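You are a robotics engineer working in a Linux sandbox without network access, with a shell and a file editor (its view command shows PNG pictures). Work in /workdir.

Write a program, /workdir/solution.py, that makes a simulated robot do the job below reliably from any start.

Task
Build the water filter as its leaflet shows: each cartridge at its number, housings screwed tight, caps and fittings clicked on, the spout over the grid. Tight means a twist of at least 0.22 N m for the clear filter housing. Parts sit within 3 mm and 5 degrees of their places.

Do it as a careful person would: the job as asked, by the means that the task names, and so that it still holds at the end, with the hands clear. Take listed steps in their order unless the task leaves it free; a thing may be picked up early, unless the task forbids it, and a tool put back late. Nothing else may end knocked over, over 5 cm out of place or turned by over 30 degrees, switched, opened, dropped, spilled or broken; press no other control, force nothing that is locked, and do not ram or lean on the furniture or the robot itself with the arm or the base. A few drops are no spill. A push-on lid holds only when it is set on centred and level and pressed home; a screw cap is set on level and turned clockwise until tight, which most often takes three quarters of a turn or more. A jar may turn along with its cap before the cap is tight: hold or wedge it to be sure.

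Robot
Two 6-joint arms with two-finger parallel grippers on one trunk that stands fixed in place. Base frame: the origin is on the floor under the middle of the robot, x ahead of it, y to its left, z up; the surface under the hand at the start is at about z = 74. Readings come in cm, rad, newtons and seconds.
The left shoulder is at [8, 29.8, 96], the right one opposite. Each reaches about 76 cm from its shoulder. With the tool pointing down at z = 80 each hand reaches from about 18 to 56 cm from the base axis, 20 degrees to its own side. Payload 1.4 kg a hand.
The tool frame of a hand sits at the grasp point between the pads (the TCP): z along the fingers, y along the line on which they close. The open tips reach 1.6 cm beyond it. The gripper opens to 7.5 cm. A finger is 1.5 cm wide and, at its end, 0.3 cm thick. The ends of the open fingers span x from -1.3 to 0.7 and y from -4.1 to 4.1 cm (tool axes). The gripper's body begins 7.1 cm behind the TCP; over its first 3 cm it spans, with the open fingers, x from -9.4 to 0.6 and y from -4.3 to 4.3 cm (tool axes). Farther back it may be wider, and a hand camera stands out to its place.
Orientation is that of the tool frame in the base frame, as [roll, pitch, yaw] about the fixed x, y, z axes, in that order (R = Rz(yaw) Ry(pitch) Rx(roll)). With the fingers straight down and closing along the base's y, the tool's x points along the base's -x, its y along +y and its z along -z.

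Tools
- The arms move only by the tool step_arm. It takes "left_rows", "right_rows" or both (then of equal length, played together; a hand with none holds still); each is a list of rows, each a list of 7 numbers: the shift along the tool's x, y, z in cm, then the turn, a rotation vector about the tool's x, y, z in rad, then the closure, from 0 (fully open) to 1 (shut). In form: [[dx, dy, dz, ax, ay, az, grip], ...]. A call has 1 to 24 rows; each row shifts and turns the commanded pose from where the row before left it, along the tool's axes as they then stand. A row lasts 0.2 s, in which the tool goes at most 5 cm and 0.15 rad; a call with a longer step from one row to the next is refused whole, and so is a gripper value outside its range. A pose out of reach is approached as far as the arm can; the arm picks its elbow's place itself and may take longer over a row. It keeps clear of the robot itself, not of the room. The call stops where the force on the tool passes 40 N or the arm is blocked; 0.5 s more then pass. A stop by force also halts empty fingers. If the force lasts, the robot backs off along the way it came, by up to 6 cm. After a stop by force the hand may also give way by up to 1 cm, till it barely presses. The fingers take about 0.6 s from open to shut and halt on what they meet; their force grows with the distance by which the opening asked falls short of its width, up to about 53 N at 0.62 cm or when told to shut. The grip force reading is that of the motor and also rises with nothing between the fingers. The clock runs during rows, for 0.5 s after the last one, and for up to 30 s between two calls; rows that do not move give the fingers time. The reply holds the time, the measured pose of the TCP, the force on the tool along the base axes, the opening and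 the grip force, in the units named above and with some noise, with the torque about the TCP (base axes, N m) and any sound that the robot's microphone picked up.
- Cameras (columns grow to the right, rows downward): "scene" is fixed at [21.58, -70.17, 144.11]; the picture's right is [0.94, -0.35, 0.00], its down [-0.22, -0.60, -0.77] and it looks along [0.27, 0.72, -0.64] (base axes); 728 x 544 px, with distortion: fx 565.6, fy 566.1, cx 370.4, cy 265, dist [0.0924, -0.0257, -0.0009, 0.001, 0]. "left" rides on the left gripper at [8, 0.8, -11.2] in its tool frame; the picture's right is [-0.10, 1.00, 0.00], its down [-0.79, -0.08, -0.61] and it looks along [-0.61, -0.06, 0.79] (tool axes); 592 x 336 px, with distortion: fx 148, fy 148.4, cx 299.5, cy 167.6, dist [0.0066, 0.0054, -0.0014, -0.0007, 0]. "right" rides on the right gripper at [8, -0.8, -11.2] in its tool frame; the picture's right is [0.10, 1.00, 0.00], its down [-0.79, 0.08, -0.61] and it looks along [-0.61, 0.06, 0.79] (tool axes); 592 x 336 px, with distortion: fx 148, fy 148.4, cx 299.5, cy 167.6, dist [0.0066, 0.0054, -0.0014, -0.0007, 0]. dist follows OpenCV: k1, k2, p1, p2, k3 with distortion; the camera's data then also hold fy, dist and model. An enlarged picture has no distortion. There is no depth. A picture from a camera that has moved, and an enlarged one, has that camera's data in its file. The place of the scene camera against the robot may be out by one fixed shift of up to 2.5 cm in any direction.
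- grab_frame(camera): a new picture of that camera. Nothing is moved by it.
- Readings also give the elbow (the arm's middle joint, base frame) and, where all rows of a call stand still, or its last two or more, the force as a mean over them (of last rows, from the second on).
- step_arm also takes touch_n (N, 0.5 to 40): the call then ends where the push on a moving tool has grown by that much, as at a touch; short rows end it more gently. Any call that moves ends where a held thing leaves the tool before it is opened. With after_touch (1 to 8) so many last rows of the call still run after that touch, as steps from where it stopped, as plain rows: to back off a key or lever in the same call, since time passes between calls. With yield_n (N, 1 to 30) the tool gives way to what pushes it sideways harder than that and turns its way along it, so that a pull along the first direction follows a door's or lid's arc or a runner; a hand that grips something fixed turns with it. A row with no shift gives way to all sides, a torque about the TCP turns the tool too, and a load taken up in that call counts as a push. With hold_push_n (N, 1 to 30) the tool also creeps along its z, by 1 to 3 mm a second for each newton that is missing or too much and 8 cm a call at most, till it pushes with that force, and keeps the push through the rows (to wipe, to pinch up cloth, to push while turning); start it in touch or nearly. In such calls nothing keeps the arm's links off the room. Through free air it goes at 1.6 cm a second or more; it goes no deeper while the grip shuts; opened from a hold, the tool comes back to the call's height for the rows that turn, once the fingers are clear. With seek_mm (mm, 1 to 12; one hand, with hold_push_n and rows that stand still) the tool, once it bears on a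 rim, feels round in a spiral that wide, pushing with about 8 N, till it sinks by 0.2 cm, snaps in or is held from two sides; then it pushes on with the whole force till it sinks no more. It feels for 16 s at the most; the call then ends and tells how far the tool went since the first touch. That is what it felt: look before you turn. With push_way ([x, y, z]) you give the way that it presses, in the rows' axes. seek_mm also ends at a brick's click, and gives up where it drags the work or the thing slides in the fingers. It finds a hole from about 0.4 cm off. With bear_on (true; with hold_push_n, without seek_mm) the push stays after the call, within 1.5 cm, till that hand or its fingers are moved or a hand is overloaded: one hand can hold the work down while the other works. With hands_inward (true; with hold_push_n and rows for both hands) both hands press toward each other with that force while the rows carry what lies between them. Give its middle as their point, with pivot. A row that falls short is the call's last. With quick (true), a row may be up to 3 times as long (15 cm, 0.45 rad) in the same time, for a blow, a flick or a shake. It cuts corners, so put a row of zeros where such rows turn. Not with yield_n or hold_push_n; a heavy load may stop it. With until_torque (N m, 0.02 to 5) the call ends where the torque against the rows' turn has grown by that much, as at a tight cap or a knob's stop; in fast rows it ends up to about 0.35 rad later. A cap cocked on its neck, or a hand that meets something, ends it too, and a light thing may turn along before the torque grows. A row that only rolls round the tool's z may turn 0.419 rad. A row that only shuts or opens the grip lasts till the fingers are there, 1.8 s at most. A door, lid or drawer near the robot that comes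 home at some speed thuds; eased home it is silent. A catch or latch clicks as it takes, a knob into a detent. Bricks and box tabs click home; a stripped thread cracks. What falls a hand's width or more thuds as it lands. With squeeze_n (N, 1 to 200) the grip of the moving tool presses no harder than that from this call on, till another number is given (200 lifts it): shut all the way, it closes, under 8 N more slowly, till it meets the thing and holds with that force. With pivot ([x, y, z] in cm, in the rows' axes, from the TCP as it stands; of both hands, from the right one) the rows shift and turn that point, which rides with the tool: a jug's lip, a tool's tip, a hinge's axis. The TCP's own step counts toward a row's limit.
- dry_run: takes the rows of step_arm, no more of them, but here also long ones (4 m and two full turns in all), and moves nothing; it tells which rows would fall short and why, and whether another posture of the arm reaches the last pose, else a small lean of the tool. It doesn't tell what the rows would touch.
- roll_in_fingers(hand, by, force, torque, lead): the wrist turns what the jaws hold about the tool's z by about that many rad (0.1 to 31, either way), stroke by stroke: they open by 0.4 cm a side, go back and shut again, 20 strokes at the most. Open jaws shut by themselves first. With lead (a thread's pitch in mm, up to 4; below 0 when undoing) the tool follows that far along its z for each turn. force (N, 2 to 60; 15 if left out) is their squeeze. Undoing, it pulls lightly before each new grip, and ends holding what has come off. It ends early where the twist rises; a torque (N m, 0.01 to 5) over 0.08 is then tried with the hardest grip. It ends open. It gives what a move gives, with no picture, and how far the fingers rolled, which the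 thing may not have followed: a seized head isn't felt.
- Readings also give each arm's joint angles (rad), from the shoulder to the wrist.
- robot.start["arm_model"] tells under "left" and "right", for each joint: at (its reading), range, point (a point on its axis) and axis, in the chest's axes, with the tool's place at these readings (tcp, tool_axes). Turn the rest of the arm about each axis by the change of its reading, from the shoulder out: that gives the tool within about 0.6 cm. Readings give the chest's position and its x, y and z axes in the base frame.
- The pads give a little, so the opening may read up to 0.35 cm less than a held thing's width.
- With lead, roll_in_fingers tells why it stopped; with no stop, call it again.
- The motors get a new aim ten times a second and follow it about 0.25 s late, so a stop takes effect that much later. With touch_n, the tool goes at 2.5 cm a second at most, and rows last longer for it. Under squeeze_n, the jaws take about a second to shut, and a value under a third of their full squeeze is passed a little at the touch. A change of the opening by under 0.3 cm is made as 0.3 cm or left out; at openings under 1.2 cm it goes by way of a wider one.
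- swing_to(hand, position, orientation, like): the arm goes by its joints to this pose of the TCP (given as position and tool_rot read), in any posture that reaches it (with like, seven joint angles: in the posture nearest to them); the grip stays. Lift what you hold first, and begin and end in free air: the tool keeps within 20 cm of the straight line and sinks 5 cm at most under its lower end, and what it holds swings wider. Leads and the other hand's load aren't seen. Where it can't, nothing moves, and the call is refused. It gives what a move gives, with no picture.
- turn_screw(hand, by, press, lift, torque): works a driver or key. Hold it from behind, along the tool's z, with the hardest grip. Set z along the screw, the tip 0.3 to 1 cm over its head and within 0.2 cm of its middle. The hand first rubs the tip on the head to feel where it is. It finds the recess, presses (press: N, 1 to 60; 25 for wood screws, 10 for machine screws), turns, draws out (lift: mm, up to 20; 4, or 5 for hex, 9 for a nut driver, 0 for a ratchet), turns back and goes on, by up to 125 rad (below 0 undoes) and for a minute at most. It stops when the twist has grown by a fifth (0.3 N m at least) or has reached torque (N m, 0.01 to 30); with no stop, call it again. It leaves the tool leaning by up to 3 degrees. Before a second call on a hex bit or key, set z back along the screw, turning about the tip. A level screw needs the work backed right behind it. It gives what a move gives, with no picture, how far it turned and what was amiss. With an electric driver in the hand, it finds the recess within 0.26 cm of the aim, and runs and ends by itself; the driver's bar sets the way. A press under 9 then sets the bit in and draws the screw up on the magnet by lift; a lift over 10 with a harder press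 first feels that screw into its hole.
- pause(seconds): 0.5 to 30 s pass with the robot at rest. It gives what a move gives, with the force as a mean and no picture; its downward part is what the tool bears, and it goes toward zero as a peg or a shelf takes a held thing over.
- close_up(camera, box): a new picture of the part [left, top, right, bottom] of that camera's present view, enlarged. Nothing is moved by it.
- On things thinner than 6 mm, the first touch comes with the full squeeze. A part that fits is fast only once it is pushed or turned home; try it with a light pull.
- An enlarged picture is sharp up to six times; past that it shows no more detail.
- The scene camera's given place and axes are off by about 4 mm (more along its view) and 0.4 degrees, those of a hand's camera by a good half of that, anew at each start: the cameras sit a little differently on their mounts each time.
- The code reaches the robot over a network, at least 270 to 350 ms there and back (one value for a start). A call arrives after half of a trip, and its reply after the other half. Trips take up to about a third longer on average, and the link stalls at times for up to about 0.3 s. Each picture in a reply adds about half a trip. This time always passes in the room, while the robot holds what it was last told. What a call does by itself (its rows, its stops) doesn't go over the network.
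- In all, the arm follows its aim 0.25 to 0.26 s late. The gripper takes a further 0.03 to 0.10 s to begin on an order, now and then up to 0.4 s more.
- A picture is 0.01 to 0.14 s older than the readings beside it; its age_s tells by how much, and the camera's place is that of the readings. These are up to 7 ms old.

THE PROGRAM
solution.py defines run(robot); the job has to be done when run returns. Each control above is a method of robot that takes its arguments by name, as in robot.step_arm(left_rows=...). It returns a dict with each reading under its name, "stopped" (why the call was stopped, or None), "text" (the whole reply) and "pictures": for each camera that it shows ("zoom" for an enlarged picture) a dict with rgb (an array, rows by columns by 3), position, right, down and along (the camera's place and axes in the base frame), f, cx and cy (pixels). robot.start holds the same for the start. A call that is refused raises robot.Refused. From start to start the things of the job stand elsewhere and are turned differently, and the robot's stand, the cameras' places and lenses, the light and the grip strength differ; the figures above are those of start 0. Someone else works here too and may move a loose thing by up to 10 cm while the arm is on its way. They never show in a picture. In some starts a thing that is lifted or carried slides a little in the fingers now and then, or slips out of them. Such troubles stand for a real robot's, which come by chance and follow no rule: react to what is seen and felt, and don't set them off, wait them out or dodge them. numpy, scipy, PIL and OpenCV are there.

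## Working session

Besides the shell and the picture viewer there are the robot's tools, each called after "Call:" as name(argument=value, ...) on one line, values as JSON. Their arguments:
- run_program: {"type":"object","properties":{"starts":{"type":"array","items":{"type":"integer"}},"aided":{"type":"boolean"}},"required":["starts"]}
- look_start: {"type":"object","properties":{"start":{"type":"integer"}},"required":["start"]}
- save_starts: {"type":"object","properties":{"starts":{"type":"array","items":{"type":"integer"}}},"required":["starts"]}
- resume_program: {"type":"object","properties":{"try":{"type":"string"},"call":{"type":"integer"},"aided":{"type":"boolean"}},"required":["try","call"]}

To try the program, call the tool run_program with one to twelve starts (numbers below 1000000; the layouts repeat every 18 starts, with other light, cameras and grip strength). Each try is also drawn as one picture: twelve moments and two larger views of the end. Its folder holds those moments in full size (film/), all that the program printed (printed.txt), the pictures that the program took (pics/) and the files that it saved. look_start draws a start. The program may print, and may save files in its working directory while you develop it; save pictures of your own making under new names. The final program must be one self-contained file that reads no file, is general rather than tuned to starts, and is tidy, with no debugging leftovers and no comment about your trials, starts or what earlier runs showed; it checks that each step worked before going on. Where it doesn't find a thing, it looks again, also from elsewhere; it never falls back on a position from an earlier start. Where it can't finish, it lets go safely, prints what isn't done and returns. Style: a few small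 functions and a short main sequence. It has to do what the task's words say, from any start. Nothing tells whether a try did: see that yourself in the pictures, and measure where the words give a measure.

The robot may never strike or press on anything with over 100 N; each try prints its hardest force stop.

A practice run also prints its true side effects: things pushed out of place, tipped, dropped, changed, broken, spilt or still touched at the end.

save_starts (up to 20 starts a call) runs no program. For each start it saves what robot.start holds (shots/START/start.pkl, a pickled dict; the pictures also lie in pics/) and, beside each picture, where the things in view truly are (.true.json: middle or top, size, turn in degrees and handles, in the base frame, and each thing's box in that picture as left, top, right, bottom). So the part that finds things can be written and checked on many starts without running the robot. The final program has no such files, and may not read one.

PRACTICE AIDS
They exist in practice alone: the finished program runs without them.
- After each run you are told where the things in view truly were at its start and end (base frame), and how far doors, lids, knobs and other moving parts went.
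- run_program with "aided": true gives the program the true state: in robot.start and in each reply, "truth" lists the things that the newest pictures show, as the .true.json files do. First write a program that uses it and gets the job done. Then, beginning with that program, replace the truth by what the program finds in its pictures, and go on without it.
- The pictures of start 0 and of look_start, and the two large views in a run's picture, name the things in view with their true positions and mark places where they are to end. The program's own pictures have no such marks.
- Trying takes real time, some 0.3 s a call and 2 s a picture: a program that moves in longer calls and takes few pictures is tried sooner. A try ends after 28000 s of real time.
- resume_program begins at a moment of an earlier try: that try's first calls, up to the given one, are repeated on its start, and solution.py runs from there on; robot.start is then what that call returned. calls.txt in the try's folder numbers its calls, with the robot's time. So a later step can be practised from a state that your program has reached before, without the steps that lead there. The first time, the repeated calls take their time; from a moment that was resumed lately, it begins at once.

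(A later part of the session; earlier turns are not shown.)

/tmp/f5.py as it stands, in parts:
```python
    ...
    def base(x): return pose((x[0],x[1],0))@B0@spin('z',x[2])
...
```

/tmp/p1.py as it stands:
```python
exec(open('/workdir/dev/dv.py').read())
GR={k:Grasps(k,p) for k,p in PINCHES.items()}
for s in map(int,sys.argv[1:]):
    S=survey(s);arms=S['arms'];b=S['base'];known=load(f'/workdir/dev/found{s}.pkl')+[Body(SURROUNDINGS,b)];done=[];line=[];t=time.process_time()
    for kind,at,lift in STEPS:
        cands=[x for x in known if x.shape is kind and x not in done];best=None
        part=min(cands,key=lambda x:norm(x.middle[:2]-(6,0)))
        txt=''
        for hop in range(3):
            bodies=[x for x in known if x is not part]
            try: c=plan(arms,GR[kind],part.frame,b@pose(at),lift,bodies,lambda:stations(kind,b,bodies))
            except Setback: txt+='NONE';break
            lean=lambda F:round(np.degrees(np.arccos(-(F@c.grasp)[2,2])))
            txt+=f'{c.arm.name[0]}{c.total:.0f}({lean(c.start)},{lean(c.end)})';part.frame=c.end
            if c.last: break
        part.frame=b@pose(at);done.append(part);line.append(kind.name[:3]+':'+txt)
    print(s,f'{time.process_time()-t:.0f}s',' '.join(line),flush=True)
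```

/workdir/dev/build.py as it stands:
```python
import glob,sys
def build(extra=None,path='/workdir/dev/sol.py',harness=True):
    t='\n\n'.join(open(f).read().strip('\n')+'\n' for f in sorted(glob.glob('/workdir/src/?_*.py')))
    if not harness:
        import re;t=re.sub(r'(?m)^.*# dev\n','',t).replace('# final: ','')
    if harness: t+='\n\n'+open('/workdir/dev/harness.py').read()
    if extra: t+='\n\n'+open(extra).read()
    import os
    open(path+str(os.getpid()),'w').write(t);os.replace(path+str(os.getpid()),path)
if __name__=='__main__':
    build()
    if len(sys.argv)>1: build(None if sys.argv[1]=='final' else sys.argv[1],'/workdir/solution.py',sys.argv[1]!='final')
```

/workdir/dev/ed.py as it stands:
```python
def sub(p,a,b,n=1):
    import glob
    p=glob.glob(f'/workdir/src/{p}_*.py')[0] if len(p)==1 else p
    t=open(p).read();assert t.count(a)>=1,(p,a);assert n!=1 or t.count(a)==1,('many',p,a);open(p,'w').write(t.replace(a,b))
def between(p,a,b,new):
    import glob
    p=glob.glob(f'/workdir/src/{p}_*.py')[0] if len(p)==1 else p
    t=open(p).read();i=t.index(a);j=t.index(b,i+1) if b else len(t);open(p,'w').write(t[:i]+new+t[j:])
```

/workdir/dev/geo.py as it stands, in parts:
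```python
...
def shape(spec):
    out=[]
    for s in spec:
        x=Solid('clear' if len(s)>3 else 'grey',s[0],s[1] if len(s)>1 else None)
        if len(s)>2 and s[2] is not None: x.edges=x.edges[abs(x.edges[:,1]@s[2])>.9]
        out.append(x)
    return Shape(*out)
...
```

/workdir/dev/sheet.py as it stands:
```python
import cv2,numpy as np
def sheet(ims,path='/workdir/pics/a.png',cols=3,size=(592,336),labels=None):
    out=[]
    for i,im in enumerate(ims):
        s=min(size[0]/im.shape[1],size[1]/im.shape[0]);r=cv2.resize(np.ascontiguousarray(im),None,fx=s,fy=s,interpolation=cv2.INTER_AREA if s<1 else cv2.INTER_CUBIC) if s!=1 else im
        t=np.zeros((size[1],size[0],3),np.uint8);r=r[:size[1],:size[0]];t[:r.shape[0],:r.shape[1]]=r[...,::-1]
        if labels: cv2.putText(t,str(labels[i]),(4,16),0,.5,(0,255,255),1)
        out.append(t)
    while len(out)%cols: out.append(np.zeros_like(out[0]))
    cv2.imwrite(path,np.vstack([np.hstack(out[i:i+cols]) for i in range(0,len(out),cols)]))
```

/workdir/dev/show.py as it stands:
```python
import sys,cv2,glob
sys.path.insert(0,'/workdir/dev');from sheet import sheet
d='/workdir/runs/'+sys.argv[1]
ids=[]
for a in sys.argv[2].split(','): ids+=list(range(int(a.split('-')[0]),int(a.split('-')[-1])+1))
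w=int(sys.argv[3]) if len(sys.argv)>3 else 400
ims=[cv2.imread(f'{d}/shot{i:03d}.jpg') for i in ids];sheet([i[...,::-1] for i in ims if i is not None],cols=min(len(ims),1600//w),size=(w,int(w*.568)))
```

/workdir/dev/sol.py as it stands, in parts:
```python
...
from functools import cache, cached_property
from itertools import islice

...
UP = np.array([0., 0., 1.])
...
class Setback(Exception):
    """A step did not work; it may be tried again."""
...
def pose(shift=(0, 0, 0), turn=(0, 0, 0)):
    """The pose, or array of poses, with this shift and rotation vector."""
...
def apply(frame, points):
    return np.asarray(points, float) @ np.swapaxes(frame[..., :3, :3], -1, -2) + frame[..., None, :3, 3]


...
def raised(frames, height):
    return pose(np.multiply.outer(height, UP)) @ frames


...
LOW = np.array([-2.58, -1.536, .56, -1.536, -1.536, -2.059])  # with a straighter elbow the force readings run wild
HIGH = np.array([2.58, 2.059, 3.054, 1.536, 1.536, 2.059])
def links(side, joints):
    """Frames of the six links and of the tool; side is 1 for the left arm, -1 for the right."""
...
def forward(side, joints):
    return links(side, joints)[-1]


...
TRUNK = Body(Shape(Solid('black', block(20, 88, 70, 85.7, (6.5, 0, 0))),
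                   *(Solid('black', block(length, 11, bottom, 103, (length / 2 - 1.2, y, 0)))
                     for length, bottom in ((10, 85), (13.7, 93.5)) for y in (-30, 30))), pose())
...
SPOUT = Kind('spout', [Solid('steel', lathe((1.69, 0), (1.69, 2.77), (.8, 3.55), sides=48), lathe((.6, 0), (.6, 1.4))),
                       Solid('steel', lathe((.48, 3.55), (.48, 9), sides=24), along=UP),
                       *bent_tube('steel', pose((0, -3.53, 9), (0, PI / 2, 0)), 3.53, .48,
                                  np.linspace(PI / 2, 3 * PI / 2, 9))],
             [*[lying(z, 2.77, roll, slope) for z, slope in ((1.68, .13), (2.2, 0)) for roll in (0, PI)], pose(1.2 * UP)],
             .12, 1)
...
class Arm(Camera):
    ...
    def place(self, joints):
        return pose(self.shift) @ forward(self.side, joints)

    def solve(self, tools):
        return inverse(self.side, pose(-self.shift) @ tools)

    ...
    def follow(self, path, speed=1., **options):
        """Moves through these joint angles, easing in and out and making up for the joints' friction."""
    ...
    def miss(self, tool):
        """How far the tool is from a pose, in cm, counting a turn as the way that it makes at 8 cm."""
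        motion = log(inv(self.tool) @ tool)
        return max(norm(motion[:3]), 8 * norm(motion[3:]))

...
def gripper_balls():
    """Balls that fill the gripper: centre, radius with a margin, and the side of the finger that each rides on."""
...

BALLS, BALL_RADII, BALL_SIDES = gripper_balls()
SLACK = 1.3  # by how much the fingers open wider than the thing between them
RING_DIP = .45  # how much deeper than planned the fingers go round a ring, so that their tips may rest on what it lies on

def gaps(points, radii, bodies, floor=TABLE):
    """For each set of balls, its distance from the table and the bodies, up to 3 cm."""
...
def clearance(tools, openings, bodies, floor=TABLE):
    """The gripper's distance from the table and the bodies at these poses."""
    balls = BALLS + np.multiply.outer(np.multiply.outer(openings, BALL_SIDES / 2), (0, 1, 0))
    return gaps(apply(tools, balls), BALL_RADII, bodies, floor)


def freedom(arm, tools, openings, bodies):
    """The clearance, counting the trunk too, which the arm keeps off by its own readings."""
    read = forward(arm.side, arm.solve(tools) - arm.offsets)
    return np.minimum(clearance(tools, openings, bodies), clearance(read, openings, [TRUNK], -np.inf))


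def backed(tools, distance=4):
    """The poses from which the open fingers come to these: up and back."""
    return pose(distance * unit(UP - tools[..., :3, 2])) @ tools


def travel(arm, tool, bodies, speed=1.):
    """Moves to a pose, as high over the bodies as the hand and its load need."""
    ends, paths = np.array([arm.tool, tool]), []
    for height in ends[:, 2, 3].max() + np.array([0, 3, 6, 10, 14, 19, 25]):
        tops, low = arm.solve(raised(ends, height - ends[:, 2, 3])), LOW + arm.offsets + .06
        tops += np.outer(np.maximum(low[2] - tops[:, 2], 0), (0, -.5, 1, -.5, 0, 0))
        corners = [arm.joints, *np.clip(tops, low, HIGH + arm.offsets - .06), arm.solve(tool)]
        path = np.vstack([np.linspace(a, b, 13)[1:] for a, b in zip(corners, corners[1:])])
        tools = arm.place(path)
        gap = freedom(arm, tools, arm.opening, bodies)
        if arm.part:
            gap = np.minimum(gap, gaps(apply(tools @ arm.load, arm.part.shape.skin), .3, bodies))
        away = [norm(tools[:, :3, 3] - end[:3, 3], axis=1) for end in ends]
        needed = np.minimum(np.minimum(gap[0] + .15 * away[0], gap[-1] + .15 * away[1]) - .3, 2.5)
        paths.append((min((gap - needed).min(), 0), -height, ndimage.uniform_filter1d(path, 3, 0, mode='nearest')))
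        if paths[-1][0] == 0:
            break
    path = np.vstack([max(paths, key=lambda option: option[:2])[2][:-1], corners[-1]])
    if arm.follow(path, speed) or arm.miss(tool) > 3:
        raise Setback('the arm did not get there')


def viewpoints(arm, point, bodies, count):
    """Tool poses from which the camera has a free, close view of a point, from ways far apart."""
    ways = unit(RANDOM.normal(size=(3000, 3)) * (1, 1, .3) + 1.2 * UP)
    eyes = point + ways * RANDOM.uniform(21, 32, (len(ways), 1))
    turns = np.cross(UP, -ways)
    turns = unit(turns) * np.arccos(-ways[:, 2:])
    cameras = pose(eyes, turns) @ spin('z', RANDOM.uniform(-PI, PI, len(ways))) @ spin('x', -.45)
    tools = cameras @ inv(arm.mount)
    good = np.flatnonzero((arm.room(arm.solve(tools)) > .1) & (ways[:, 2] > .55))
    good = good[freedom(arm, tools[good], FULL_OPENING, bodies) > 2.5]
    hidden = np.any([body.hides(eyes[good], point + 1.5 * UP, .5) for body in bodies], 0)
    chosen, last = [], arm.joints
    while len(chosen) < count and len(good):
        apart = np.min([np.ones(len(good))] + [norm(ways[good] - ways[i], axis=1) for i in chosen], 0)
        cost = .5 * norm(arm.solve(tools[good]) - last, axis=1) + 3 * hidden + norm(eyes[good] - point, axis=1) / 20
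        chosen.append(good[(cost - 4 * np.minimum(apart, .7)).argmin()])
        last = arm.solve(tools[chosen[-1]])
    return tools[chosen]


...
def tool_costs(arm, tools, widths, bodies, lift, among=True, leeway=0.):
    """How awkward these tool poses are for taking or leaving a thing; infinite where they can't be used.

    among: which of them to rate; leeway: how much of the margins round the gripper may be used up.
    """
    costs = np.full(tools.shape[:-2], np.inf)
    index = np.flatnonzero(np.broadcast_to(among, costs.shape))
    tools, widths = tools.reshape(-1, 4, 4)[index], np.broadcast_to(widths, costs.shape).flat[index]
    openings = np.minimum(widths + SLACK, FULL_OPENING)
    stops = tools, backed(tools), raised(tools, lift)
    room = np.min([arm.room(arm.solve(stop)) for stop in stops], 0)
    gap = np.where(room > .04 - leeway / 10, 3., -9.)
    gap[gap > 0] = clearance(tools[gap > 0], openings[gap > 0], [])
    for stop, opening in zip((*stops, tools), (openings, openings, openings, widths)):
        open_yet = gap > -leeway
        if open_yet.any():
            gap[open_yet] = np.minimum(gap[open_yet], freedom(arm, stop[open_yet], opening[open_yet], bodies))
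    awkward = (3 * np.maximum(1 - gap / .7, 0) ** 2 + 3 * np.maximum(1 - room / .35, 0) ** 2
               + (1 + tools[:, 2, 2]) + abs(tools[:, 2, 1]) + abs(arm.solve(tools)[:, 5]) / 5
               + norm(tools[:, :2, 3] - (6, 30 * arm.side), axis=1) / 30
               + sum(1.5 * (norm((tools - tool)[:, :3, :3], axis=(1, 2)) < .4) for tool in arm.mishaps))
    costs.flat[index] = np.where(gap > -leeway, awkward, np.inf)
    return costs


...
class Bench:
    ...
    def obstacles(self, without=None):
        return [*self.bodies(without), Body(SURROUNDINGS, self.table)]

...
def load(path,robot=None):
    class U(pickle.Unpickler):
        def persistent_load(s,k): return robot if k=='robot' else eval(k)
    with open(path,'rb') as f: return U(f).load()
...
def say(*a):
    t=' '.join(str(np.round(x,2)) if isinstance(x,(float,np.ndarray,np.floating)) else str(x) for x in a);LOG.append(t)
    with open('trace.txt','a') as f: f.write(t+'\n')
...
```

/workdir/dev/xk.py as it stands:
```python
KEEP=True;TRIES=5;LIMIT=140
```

```bash
cd /workdir; cat > /tmp/e1.py <<'E'
exec(open('/workdir/dev/ed.py').read())
sub('h','''    """The clearance, counting the trunk too, which the arm keeps off by its own readings."""
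    read = forward(arm.side, arm.solve(tools) - arm.offsets)
    return np.minimum(clearance(tools, openings, bodies), clearance(read, openings, [TRUNK], -np.inf))
''','''    """The clearance, counting the wrist too, and the trunk, which the arm keeps off by its own readings."""
    joints = arm.solve(tools)
    wrist = apply(pose(arm.shift) @ links(arm.side, joints)[3], WRIST_BALLS)
    return np.min([clearance(tools, openings, bodies), gaps(wrist, 4, bodies),
                   clearance(forward(arm.side, joints - arm.offsets), openings, [TRUNK], -np.inf)], 0)
''')
sub('h','''BALLS, BALL_RADII, BALL_SIDES = gripper_balls()
''','''BALLS, BALL_RADII, BALL_SIDES = gripper_balls()
WRIST_BALLS = [(0, 0, 0), (7.4, 0, 4), (7.4, 0, 7)]  # in the frame of the fourth link, whose motor stands out far
''')
E
python /tmp/e1.py
python - <<'E'
import numpy as np
np.set_printoptions(precision=3,suppress=True,linewidth=200)
for d,cs in (('038_start30',(883,885,886,887,906,908,909,910)),('038_start27',(660,662,663,664))):
  M=np.loadtxt(f'/workdir/runs/{d}/moves.txt')
  for m in M:
    if m[0] in cs: print(int(m[0]),int(m[2]),'goal',m[12:18],'change',((m[12:18]-m[6:12])*1000).round(),'err',((m[18:24]-m[12:18])*1000).round())
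E
python dev/show.py 038_start30 418-425 400; cd dev; (python p1.py 6 7 8 9 11 12 13 14 17 > /tmp/p1a2.txt 2>&1 &) ; sleep 3; timeout 560 python p1.py 0 1 2 3 4 5 10 15 16 > /tmp/p1b2.txt 2>&1; sleep 20; cat /tmp/p1a2.txt /tmp/p1b2.txt | grep -E "^[0-9]" | sed 's/-92233[0-9]*/inf/g; s/@[0-9a-z]*//g' | cut -c1-600
```

```text
883 21 goal [ 0.4    1.153  0.863  0.621  0.275 -1.495] change [ 226.  137.   26. -322.  659.  323.] err [  1. -20.  23. -28.  11.   5.]
885 5 goal [ 0.391  1.274  0.787  0.574  0.261 -1.508] change [  -8.  143. -105.  -12.  -22.  -17.] err [  0.   2. -23. -31.   2. -10.]
886 3 goal [ 0.391  1.274  0.787  0.574  0.261 -1.508] change [-0. -2. 23. 31. -2. 10.] err [  2.  12. -30. -32.   7.  -7.]
887 3 goal [ 0.391  1.274  0.787  0.574  0.261 -1.508] change [ -2. -12.  30.  32.  -7.   7.] err [  2.  -0. -16. -16.   6.  -2.]
906 14 goal [ 0.789  0.356  0.853  1.256  0.213 -0.108] change [ -328.   291.  -165.  -199.   160. -1213.] err [ 2.  7. -1. -6. -3. -1.]
908 14 goal [ 0.409  1.089  1.201  0.092  0.406 -1.503] change [ -63.  426.  549. -986.   26. -222.] err [  2.  -9.  28.  -8.   5. -10.]
910 4 goal [ 0.389  1.225  1.081  0.07   0.39  -1.517] change [ -20.  146. -155.   -6.  -18.   -3.] err [ 5. -5. -4. -1. -1.  4.]
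660 15 goal [-0.071  1.071  0.99   0.764 -0.46   0.823] change [-123.  126.  122. -234. -207.  774.] err [ -0.   9. -27.  11.  -5.   2.]
662 4 goal [-0.059  1.167  0.965  0.686 -0.456  0.845] change [ 12.  87.  -2. -87.   6.  19.] err [  1.   3. -22.  19.  -7.  -4.]
663 2 goal [-0.059  1.167  0.965  0.686 -0.456  0.845] change [ -1.  -3.  22. -19.   7.   4.] err [-2.  2. 10. -2. -0.  4.]
664 2 goal [-0.059  1.167  0.965  0.686 -0.456  0.845] change [  2.  -2. -10.   2.   0.  -4.] err [  3.   1. -12.  -9.   9.   2.]
6 44s rin:l5(20,28) rin:r5(34,35) rin:r4(17,7) whi:l3(14,14) bla:l3(14,14) ora:l3(21,21) cap:l4(7,7) cap:l4(5,7) cap:l6(21,21) hou:l3(21,21)/-149 hou:l9(160,70)l3(28,28)/-135 hou:l5(139,49)/-122 dis:l8(26,28) gri:r5(28,28) elb:l10(1,2)l5(27,63)/l-123/l-27 kno:r5(44,42) spo:r5(20,70)/l120/l-0
7 29s rin:r6(41,42) rin:r5(34,35) rin:r6(20,14) whi:l3(15,14) bla:l4(21,21) ora:l4(35,35) cap:l5(14,14) cap:l5(21,21) cap:l7(36,35) hou:l4(29,28)/-122 hou:l5(5,84)/-108 hou:l6(153,63)/-95 dis:l12(1,0)l7(28,28) gri:r5(28,28) elb:r11(2,0)l6(27,63)/l-120/r0 kno:r3(14,14) spo:l4(49,49)/l-34/l-11
8 42s rin:r6(43,42) rin:r5(37,35) rin:r5(9,7) whi:l3(14,14) bla:l4(21,21) ora:l4(35,35) cap:l5(7,7) cap:l6(20,21) cap:l6(36,35) hou:l4(28,28)/-122 hou:l9(14,15)l4(20,70)/-122 hou:l6(152,63)/-95 dis:l8(28,28) gri:r5(28,28) elb:l10(3,2)l5(27,63)/l-120/r0 kno:r3(13,14) spo:r9(8,8)r4(27,70)/l107/l13
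9 52s rin:r4(8,7) rin:r4(6,7) rin:r3(1,0) whi:l2(8,7) bla:l3(14,14) ora:l3(21,21) cap:l4(5,7) cap:l4(7,7) cap:l6(21,21) hou:l4(7,84)/-149 hou:l9(36,36)l3(27,63)/-135 hou:l7(6,84)/-149 dis:r9(21,21) gri:r5(27,28) elb:r16(14,14)l10(14,14)l5(27,63)/r-67/r-53/r0 kno:r2(7,7) spo:r5(22,70)/l93/l27
11 45s rin:l5(38,35) rin:r5(26,28) rin:r4(20,21) whi:l3(14,14) bla:l3(21,21) ora:l4(35,35) cap:l5(15,14) cap:l6(20,21) cap:l7(34,35) hou:l10(158,158)l3(41,49)/-122 hou:l4(35,35)/-108 hou:l5(152,63)/-122 dis:l8(28,28) gri:r9(1,0)r5(28,28) elb:l10(5,0)l5(27,63)/l-120/r-0 kno:r3(8,7) spo:r18(44,50)l4(50,49)/l107/l13
12 31s ROOM   room elbow 5 inf  plan left 15 5 station lean 26 27 w 3[-10.  19.]   room elbow 5 inf rin:r6(44,42) rin:r5(37,35) rin:r4(15,21) whi:l3(14,14) bla:l3(21,21) ora:l4(35,35) cap:l5(8,7) cap:l6(6,7) cap:l6(29,28) hou:l6(139,49)/-135 hou:l4(35,35)/-122 hou:l8(13,77)/-95 dis:r8(28,28) gri:r5(28,28) elb:l5(27,63)/l-120/r0 kno:r4(12,14) spo:r10(20,15)r4(27,70)/l107/l13
13 20s rin:r5(41,42) rin:r5(28,28) rin:r4(21,21) whi:l3(22,21) bla:l4(35,35) ora:l4(42,42) cap:l6(20,21) cap:l7(28,28) cap:l7(43,42) hou:l4(35,35)/-108 hou:l6(139,49)/-95 hou:l5(34,56)/-108 dis:r8(28,28) gri:r5(28,28) elb:l6(35,56)/r-120/r0 kno:r3(7,7) spo:r6(21,70)/l136/l14
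14 27s rin:l5(41,42) rin:r5(33,35) rin:r5(27,28) whi:l3(14,14) bla:l4(21,21) ora:l4(35,35) cap:l5(13,14) cap:l6(21,21) cap:l6(34,35) hou:l4(28,28)/-122 hou:l4(35,35)/-108 hou:l10(43,43)l4(34,56)/-95 dis:l8(27,28) gri:r9(0,0)r5(28,28) elb:r7(41,49)/r90/r-0 kno:r3(14,14) spo:r6(21,77)/l122/l14
17 26s rin:r4(7,7) rin:r4(12,7) rin:r4(6,7) whi:l3(22,21) bla:l4(35,35) ora:r4(28,28) cap:r6(20,21) cap:r6(7,7) cap:r7(35,35) hou:l4(35,35)/-108 hou:l4(42,42)/-122 hou:l5(56,56)/-149 dis:l10(29,28) gri:r5(27,28) elb:r3(17,63)/r-123/r-27 kno:r3(1,0) spo:l7(67,56)/r-15
0 39s rin:r5(42,42) rin:r5(28,28) rin:r4(20,21) whi:l3(21,21) bla:l4(28,28) ora:l4(42,42) cap:l6(21,21) cap:l6(28,28) cap:l7(42,42) hou:l9(22,22)l3(34,56)/-135 hou:l4(42,42)/-95 hou:l5(50,49)/-108 dis:l8(28,28) gri:r5(28,28) elb:r5(27,63)/r110/r55/r0 kno:r4(7,7) spo:r7(51,49)/l151/l14
1 52s rin:r4(12,14) rin:r4(7,7) rin:r4(15,14) whi:l3(21,21) bla:l3(35,35) ora:r3(14,14) cap:l6(20,21) cap:r6(12,14) cap:r7(34,35) hou:l9(15,15)l3(27,63)/-122 hou:l4(42,42)/-122 hou:l5(56,56)/-149 dis:r8(28,28) gri:r5(7,7) elb:r10(8,7)r4(27,63)/r120/r-0 kno:r3(2,0) spo:r11(17,20)r4(27,70)/l108/l27
2 32s rin:r7(53,56) rin:r5(40,42) rin:r5(26,28) whi:l4(29,28) bla:l4(35,35) ora:l4(42,42) cap:l6(28,28) cap:l7(36,35) cap:l7(41,42) hou:l4(42,42)/-95 hou:l10(36,36)l4(6,84)/-108 hou:l11(43,43)l4(20,70)/-95 dis:l8(27,28) gri:r7(42,42) elb:l12(5,2)l7(41,49)/r110/r55/r0 kno:r4(28,28) spo:l7(52,56)/l120/l-0
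3 37s ROOM   room elbow 3 inf  plan left 11 3 station lean 8 13 w 3[-14.   7.]   room elbow 3 inf rin:l5(41,42) rin:r4(20,14) rin:r4(10,7) whi:l2(7,7) bla:l3(14,14) ora:l3(14,14) cap:l4(6,7) cap:l4(7,7) cap:l5(36,35) hou:l7(6,84)/-149 hou:l3(21,21)/-135 hou:l5(145,56)/-122 dis:r7(21,21) gri:r9(0,0)l4(7,7) elb:l5(27,63)/l-120/l-0 kno:r5(21,21) spo:r7(22,70)/l120/l0
4 31s rin:l5(42,35) rin:r5(28,35) rin:r4(16,21) whi:l3(8,7) bla:l3(14,14) ora:l3(21,21) cap:l4(7,7) cap:l4(9,7) cap:l6(9,7) hou:l3(21,21)/-149 hou:l4(26,63)/-135 hou:l4(35,35)/-122 dis:l7(28,28) gri:r9(1,0)l4(7,7) elb:l11(7,8)l5(27,63)/l-120/l0 kno:l3(0,0) spo:r5(29,63)/l135/l-0
5 43s rin:r5(29,28) rin:r4(7,7) rin:r4(6,7) whi:l3(14,14) bla:l3(21,21) ora:l3(35,35) cap:l5(8,7) cap:l5(22,21) cap:l6(30,28) hou:l9(23,22)l3(34,56)/-135 hou:l3(35,35)/-122 hou:l7(131,42)/-149 dis:r12(7,7)r8(28,28) gri:r8(1,0) elb:r6(22,63)/r-124/r-41/r-0 kno:r3(1,0) spo:r5(32,70)/l107/l13
10 28s   room housing 2 3 rin:r5(35,35) rin:r5(8,21) rin:r4(6,7) whi:l3(8,7) bla:l3(14,14) ora:l3(21,21) cap:l4(6,7) cap:l5(8,7) cap:l6(20,21) hou:l7(6,84)/-149 hou:l6(153,63)/-149 hou:l4(35,35)/-122 dis:r12(7,7)r8(28,28) gri:r5(28,28) elb:l9(8,7)l5(27,63)/l-120/r-0 kno:r4(7,7) spo:r6(15,77)/l107/l13
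15 28s   room housing 3 4 rin:r6(49,49) rin:r5(34,35) rin:r5(28,28) whi:l4(28,28) bla:l4(35,35) ora:l5(49,49) cap:l6(28,28) cap:l7(35,35) cap:l8(43,42) hou:l8(159,70)/-95 hou:l11(35,36)l4(6,84)/-81 hou:l11(22,22)l4(34,56)/-81 dis:r8(36,35) gri:r6(34,35) elb:r6(27,63)/r96/r69/r-0 kno:r3(29,28) spo:r10(6,84)/l122/l13
16 185s ROOMFAIL   room housing 3 inf ROOMFAIL   room housing 3 inf ROOMFAIL   room housing 3 inf   room housing 3 inf rin:r14(36,35)l5(0,0) rin:r6(42,42) rin:r5(34,35) whi:l3(28,28) bla:l4(29,28) ora:l4(41,42) cap:l6(20,21) cap:l6(27,28) cap:l7(43,42) hou:!l15(42,43)l4(13,77)/-122 hou:l4(43,42)/-108 hou:l7(161,70)/-95 dis:r8(29,28) gri:r6(42,42) elb:l6(24,63)/r-109/r-41/r0 kno:r4(28,28) spo:r5(27,70)/l121/l14
```

View /workdir/pics/a.png

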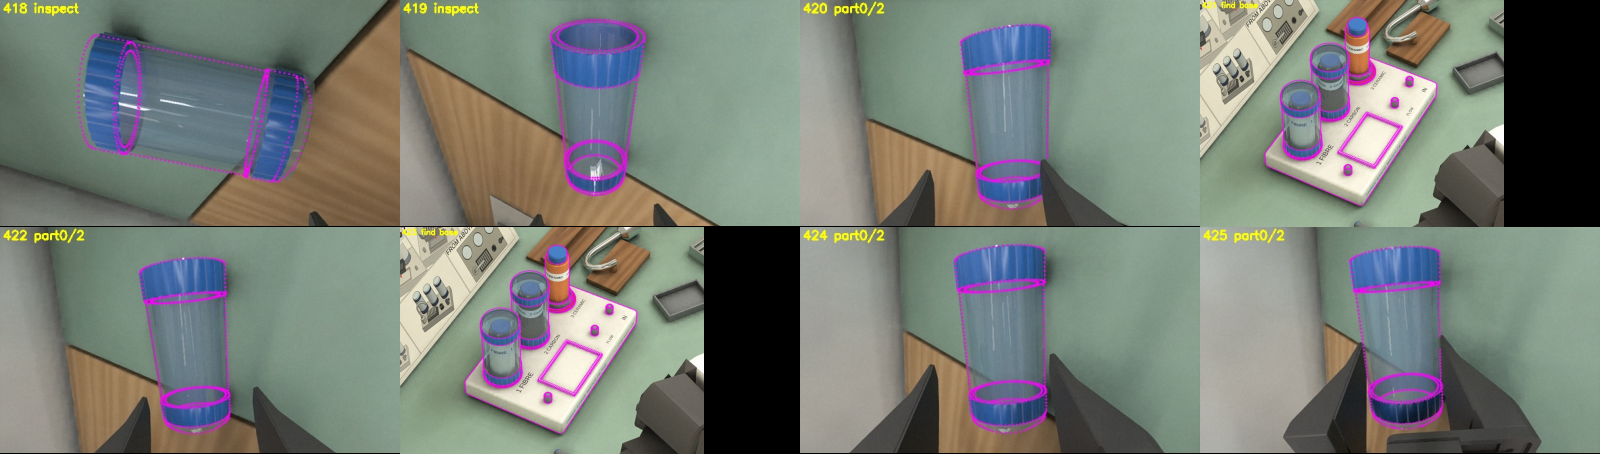

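```bash
cd /workdir; sed -i 's/gaps(wrist, 4, bodies)/gaps(wrist, 3.3, bodies)/' src/h_planning.py; cd dev; (python p1.py 16 11 > /tmp/p1c.txt 2>&1 &); sleep 2; cat > /tmp/t7.py <<'E'
exec(open('/workdir/dev/dv.py').read())
import glob
M=np.vstack([np.loadtxt(f) for f in glob.glob('/workdir/runs/03[5-8]*/moves.txt')])
M=M[(M[:,4]==0)&(M[:,5]==0)]
e=np.array([norm((forward(1,m[12:18])-forward(1,m[18:24]))[:3,3]) for m in M])*10
z=forward(1,M[:,12:18])[:,2,3]
for name,sel in (('short touch moves',(M[:,3]==1)&(M[:,2]<=5)),('long',(M[:,2]>8)&(z<92))):
  print(name)
  for lo,hi in zip([.5,.8,.9,1,1.1,1.2,1.4,1.7,2,2.4],[.8,.9,1,1.1,1.2,1.4,1.7,2,2.4,3]):
    k=sel&(M[:,14]>=lo)&(M[:,14]<hi)
    if k.sum(): print(' ',lo,hi,k.sum(),np.percentile(e[k],[50,90,99]).round(1))
E
python /tmp/t7.py; sleep 75; cat /tmp/p1c.txt | grep -E "^[0-9]" | sed 's/-92233[0-9]*/inf/g; s/@[0-9a-z]*//g' | cut -c1-700
```

```text
short touch moves
  0.5 0.8 39 [ 3.2 11.1 15.2]
  0.8 0.9 83 [ 2.8  6.  14.2]
  0.9 1 241 [ 2.2  5.  10.6]
  1 1.1 285 [2.2 4.8 8.9]
  1.1 1.2 187 [2.2 4.5 6.9]
  1.2 1.4 272 [2.3 4.5 6.7]
  1.4 1.7 259 [2.  3.7 7.5]
  1.7 2 251 [1.9 3.6 7.6]
  2 2.4 254 [2.1 3.9 8.2]
  2.4 3 176 [ 1.9  3.8 23.1]
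long
  0.5 0.8 33 [3.1 6.2 8.7]
  0.8 0.9 68 [3.3 4.9 7.4]
  0.9 1 146 [2.8 4.9 8.9]
  1 1.1 136 [3.3 6.  8. ]
  1.1 1.2 129 [2.7 5.4 9.9]
  1.2 1.4 213 [2.8 5.2 8.9]
  1.4 1.7 290 [2.6 4.6 7.3]
  1.7 2 215 [2.3 4.4 7. ]
  2 2.4 180 [2.5 4.4 6.5]
  2.4 3 68 [ 3.   5.9 82.7]
```

```bash
cd /workdir; cat /tmp/p1c.txt | grep -E "^[0-9]" | sed 's/-92233[0-9]*/inf/g; s/@[0-9a-z]*//g' | cut -c1-700; sed -n 742,775p runs/038_start30/trace.txt | cut -c1-140 | grep -v "base by"; awk '$1>=1312 && $1<=1330' runs/038_start30/calls.log | cut -c1-200;  python dev/show.py 038_start30 664,665,671-673,677-679,681,682 400
```

```text
16 80s ROOM   room housing 3 inf  plan left 15 3 station lean 42 43 w 6[-17.  30.]   room housing 3 inf rin:r14(36,35)l5(0,0) rin:r6(42,42) rin:r5(34,35) whi:l3(28,28) bla:l4(29,28) ora:l4(41,42) cap:l6(20,21) cap:l6(27,28) cap:l7(43,42) hou:l4(36,35)/-122 hou:l9(140,49)/-108 hou:l9(15,15)l4(41,49)/-95 dis:r8(29,28) gri:r6(42,42) elb:l6(24,63)/r-109/r-41/r0 kno:r4(28,28) spo:r5(27,70)/l121/l14
  part0/2 #651 spout sup 0.60 n 225 d [-2.9  0.8 -0.4] mm tilt 0.8
   off 2 [ 3.5   0.21 18.63] [ 0.4 -1.2  3.1] c 1294
  part0/2 #656 spout sup 0.60 n 213 d [-0.9 -0.5  1. ] mm tilt 1.2
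   off 0 [-0.89  1.53  0.98] [1.3 0.  1.3] c 1298
  part0/1 #661 spout sup 0.68 n 229 d [ 0.6 -0.4 -0.2] mm tilt 0.4
   down 0.6 [ 0.63 -0.34  6.59] 1.7 [-3.8, -4.2, 1.5] c 1306
  part0/1 #666 spout sup 0.66 n 213 d [-0.4 -1.  -0.7] mm tilt 0.5
   down -0.3 [ 0.56 -0.45 -0.25] 1.8 [-3.7, -4.6, 3.1] c 1311
  part0/1 #671 spout sup 0.68 n 308 d [ 1.  -0.8  0.1] mm tilt 1.2
  turn left 120.69 of 134.1 cost 3.9 lean 14.0 8.57
  part2/3 #677 spout sup 0.19 n 194 d [14.   0.4  2.6] mm tilt 55.1
!! SETBACK it is not seen where it should be c 1326
  find base #680  sup 0.69 n 1233 d [1.6 2.4 6.3] mm tilt 0.3
== 16 spout 1 c 1331 t 2740.2
   wall 63.3 cpu 10.4 {'step_arm': 42.0, 'close_up': 10.0} MB 367
  inspect #681 spout sup 0.46 n 50 ov 0.40 d [ 25.3  48.7 -33.2] mm tilt 6.4
  inspect #683 spout sup 0.69 n 260 ov 0.54 d [  1.9  25.3 -43.1] mm tilt 115.7
  plan left 5.52 2.26  lean 37.0 77.0 w 0.96
1312 2694.4 step_arm right rows 1 {'squeeze_n': 200} p [43.53, 16.84, 83.62] F [-0.7, -0.9, 0.7] w 2.2 None | 
1313 2696.9 step_arm right rows 4 {'touch_n': 18} p [41.83, 15.39, 86.67] F [1.7, 3.8, -2.2] w 2.2 None | 
1317 2705.3 step_arm right rows 13 {} p [42.3, 15.39, 119.06] F [-0.1, -0.9, -3.5] w 2.2 None | 
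1318 2708.8 step_arm right rows 13 {} p [50.95, -14.33, 125.45] F [-3.3, -1.2, -2.8] w 2.2 None | 
1319 2712.2 step_arm right rows 13 {} p [40.74, -45.53, 126.52] F [-0.7, 0.9, -2.7] w 2.2 None | 
1320 2715.8 step_arm right rows 13 {} p [23.68, -42.83, 102.05] F [2.5, -0.4, 0.9] w 2.2 None | 
1321 2717.0 step_arm left rows 1 {'squeeze_n': 200} p [8.63, 53.48, 102.29] F [-0.5, 0.1, 0.0] w 2.23 None | 
1322 2722.6 step_arm left rows 24 {} p [43.04, 16.92, 91.49] F [0.2, 0.1, 1.2] w 2.23 None | 
1327 2732.3 step_arm left rows 1 {'squeeze_n': 200} p [43.21, 16.79, 91.42] F [0.8, -0.9, 0.8] w 3.53 None | 
1328 2734.8 step_arm left rows 4 {'touch_n': 18} p [42.9, 17.37, 95.19] F [1.4, -1.0, -1.5] w 3.53 None | 
1329 2740.2 step_arm left rows 23 {} p [8.45, 53.41, 102.47] F [0.0, 0.5, 1.0] w 3.53 None | 
```

View /workdir/pics/a.png

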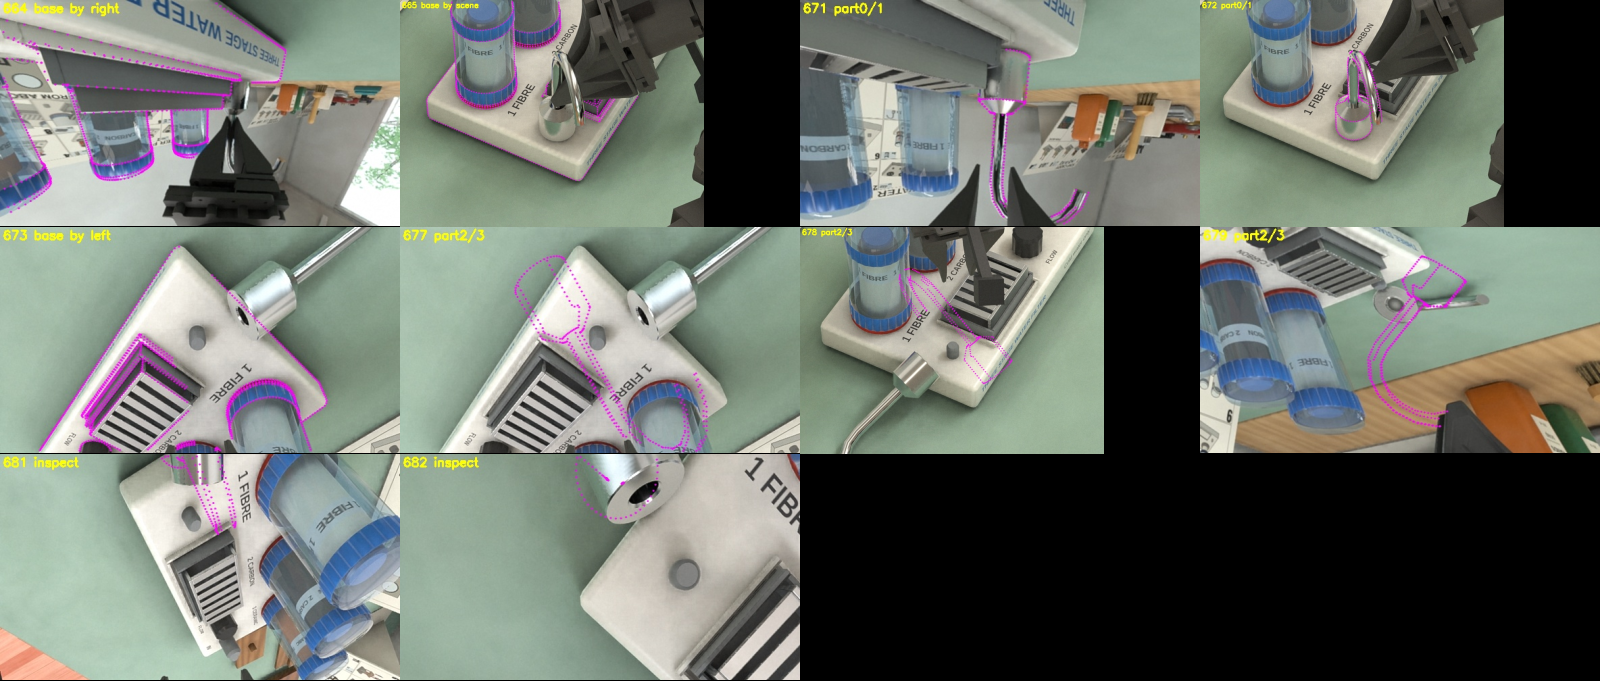

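```bash
cd /workdir; cat > /tmp/e1.py <<'E'
exec(open('/workdir/dev/ed.py').read())
between('h','def travel(','def viewpoints','''def route(arm, tool, back, rise):
    """A path in joint angles to a pose: back along the fingers, up, over and down."""
    ends, low = np.array([arm.tool @ pose(-back * UP), tool]), LOW + arm.offsets + .06
    tops = arm.solve(raised(ends, ends[:, 2, 3].max() + rise - ends[:, 2, 3]))
    tops += np.outer(np.maximum(low[2] - tops[:, 2], 0), (0, -.5, 1, -.5, 0, 0))
    corners = [arm.joints, arm.solve(ends[0]), *np.clip(tops, low, HIGH + arm.offsets - .06), arm.solve(tool)]
    return np.vstack([np.linspace(a, b, 13)[1:] for a, b in zip(corners, corners[1:])])


def shortfall(arm, path, bodies):
    """By how much the hand and its load come too near to the bodies on a path; near its ends they may come nearer."""
    tools = arm.place(path)
    gap = freedom(arm, tools, arm.opening, bodies)
    if arm.part:
        gap = np.minimum(gap, gaps(apply(tools @ arm.load, arm.part.shape.skin), .3, bodies))
    needed = np.min([gap[end] + .15 * norm((tools - tools[end])[:, :3, 3], axis=1) for end in (0, -1)], 0)
    return max((np.minimum(needed - .3, 2.5) - gap).max(), 0)


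def travel(arm, tool, bodies, speed=1.):
    """Moves to a pose by the lowest route that is clear of the bodies, or else by the clearest."""
    options = []
    for back, rise in product((0, 3, 6), (0, 3, 6, 10, 14, 19, 25)):
        path = route(arm, tool, back, rise)
        options.append((shortfall(arm, path, bodies), path))
        if options[-1][0] == 0:
            break
    path = min(options, key=lambda option: option[0])[1]
    say('   tight route', len(options), np.array([min(o[0] for o in options[:7]), min(o[0] for o in options)]), 'c', arm.robot.n) if len(options) > 7 else 0  # dev
    if arm.follow(np.vstack([ndimage.uniform_filter1d(path, 3, 0, mode='nearest')[:-1], path[-1]]), speed) or arm.miss(tool) > 3:
        raise Setback('the arm did not get there')


''')
sub('a','from itertools import islice','from itertools import islice, product')
sub('h',"""               + norm(tools[:, :2, 3] - (6, 30 * arm.side), axis=1) / 30
""","""               + norm(tools[:, :2, 3] - (6, 30 * arm.side), axis=1) / 30 + 5 * np.maximum(1 - joints[:, 2], 0)
""")
sub('h',"abs(arm.solve(tools)[:, 5]) / 5","abs(joints[:, 5]) / 5")
sub('h',"    stops = tools, backed(tools), raised(tools, lift)\n","    joints, stops = arm.solve(tools), (tools, backed(tools), raised(tools, lift))\n")
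E
python /tmp/e1.py; cat > /tmp/t8.py <<'E'
exec(open('/workdir/dev/dv.py').read())
d='/workdir/runs/038_start30';bench,n,k=load(d+'/state1331.pkl');M=np.loadtxt(d+'/moves.txt')
arm=bench.arms[1];arm.bent=M[M[:,0]==1313][0][18:24]-arm.offsets;arm.opening=2.2
sp=[p for p in bench.loose if p.shape is SPOUT][0];sp.frame=load(d+'/fit671.pkl')[-1];bench.base.frame=load(d+'/fit668.pkl')[-1] if os.path.exists(d+'/fit668.pkl') else bench.base.frame
for back in (0,3,6):
    t=time.time();print(back,[round(float(shortfall(arm,route(arm,arm.parked,back,r),bench.obstacles())),2) for r in (0,3,6,10,14,19,25)],time.time()-t)
p=route(arm,arm.parked,0,0);print(freedom(arm,arm.place(p),2.2,bench.obstacles()).round(1))
p=route(arm,arm.parked,3,0);print(freedom(arm,arm.place(p),2.2,bench.obstacles()).round(1))
E
python /tmp/t8.py
```

```text
0 [1.25, 1.46, 1.52, 1.59, 1.78, 1.74, 1.54] 0.8148753643035889
3 [0.0, 0.0, 0.0, 0.21, 0.42, 0.75, 1.14] 0.025652408599853516
6 [0.0, 0.0, 0.0, 0.0, 0.0, 0.0, 0.0] 0.024105310440063477
[1.1 1.1 1.1 1.1 1.1 1.1 1.1 1.1 1.1 1.1 1.1 1.1 0.9 0.4 0.2 0.5 1.  2.1 3.  3.  3.  3.  3.  3.  3.  3.  3.  3.  3.  3.  3.  3.  3.  3.  3.  3.  3.  3.  3.  3.  3.  3.  3.  3.  3.  3.  3.  3. ]
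[1.3 1.4 1.5 1.5 1.6 1.8 1.9 2.1 2.3 2.4 2.7 2.9 2.5 2.2 2.2 2.3 2.7 3.  3.  3.  3.  3.  3.  3.  3.  3.  3.  3.  3.  3.  3.  3.  3.  3.  3.  3.  3.  3.  3.  3.  3.  3.  3.  3.  3.  3.  3.  3. ]
```

```bash
cd /workdir; cat > /tmp/e1.py <<'E'
exec(open('/workdir/dev/ed.py').read())
sub('h',"product((0, 3, 6), (0, 3,","product([0] if arm.part else [0, 3, 6], (0, 3,")
sub('h',"""    if arm.follow(np.vstack([ndimage.uniform_filter1d(path, 3, 0, mode='nearest')[:-1], path[-1]]), speed) or arm.miss(tool) > 3:
""","""    path[:-1] = ndimage.uniform_filter1d(path, 3, 0, mode='nearest')[:-1]
    if arm.follow(path, speed) or arm.miss(tool) > 3:
""")
sub('h',"if len(options) > 7 else 0","if options[min(len(options), 7) - 1][0] > 0 else 0")
E
python /tmp/e1.py; cd dev; (python p1.py 12 15 > /tmp/p1c.txt 2>&1 &); sleep 2; python p1.py 16 2 > /tmp/p1d.txt 2>&1; cat /tmp/p1c.txt /tmp/p1d.txt | grep -E "^[0-9]|Error" | sed 's/-92233[0-9]*/inf/g; s/@[0-9a-z]*//g' | cut -c1-700; python build.py xk.py; cd ..; rm -rf runs/034_start*/fit*.pkl runs/033_*/fit*.pkl runs/035_*/fit*.pkl runs/036_*/fit*.pkl; df -h /workdir | tail -1
```

```text
12 34s ROOM   room elbow 6 inf  plan left 16 6 station lean 26 27 w 3[-16. -10.]   room elbow 6 inf rin:r7(47,49) rin:r5(37,35) rin:r4(15,21) whi:l3(14,14) bla:l3(21,21) ora:l4(35,35) cap:l5(8,7) cap:l6(22,21) cap:l7(29,28) hou:l6(139,49)/-135 hou:l4(35,35)/-108 hou:l8(13,77)/-95 dis:r8(28,28) gri:r5(28,28) elb:r5(27,63)/l110/r55/r0 kno:r4(12,14) spo:r10(25,22)r4(27,70)/l107/l13
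15 38s   room housing 3 5 rin:r6(49,49) rin:r5(41,42) rin:r5(28,28) whi:l4(28,28) bla:l4(35,35) ora:l5(49,49) cap:l6(28,28) cap:l7(35,35) cap:l9(50,49) hou:l9(159,70)/-95 hou:l11(42,43)l4(13,77)/-81 hou:l12(29,29)l4(13,77)/-81 dis:l9(29,28) gri:r6(34,35) elb:r6(27,63)/r96/r69/r-0 kno:r3(29,28) spo:r11(6,84)/l122/l13
16 75s ROOM   room housing 4 inf  plan left 15 4 station lean 42 43 w 6[-17.  30.]   room housing 4 inf rin:r14(41,42)l5(0,0) rin:r6(42,42) rin:r5(34,35) whi:l3(28,28) bla:l4(29,28) ora:l4(41,42) cap:l6(27,28) cap:l6(27,28) cap:l7(43,42) hou:l4(36,35)/-122 hou:l9(140,49)/-108 hou:l9(15,15)l4(41,49)/-95 dis:l8(29,28) gri:r6(42,42) elb:l6(24,63)/r-95/l-55/r0 kno:r4(28,28) spo:r5(27,70)/l121/l14
2 31s rin:r8(53,56) rin:r5(40,42) rin:r5(37,35) whi:l4(29,28) bla:l4(35,35) ora:l4(42,42) cap:l6(28,28) cap:l7(36,35) cap:l7(41,42) hou:l4(42,42)/-122 hou:l10(36,36)l4(6,84)/-81 hou:l12(43,43)l5(6,84)/-95 dis:l8(27,28) gri:r7(42,42) elb:l11(5,2)l5(27,63)/r-109/r-41/r-0 kno:r4(28,28) spo:l7(52,56)/l120/l-0
/dev/vda        252G   41G   41G  51% /
```

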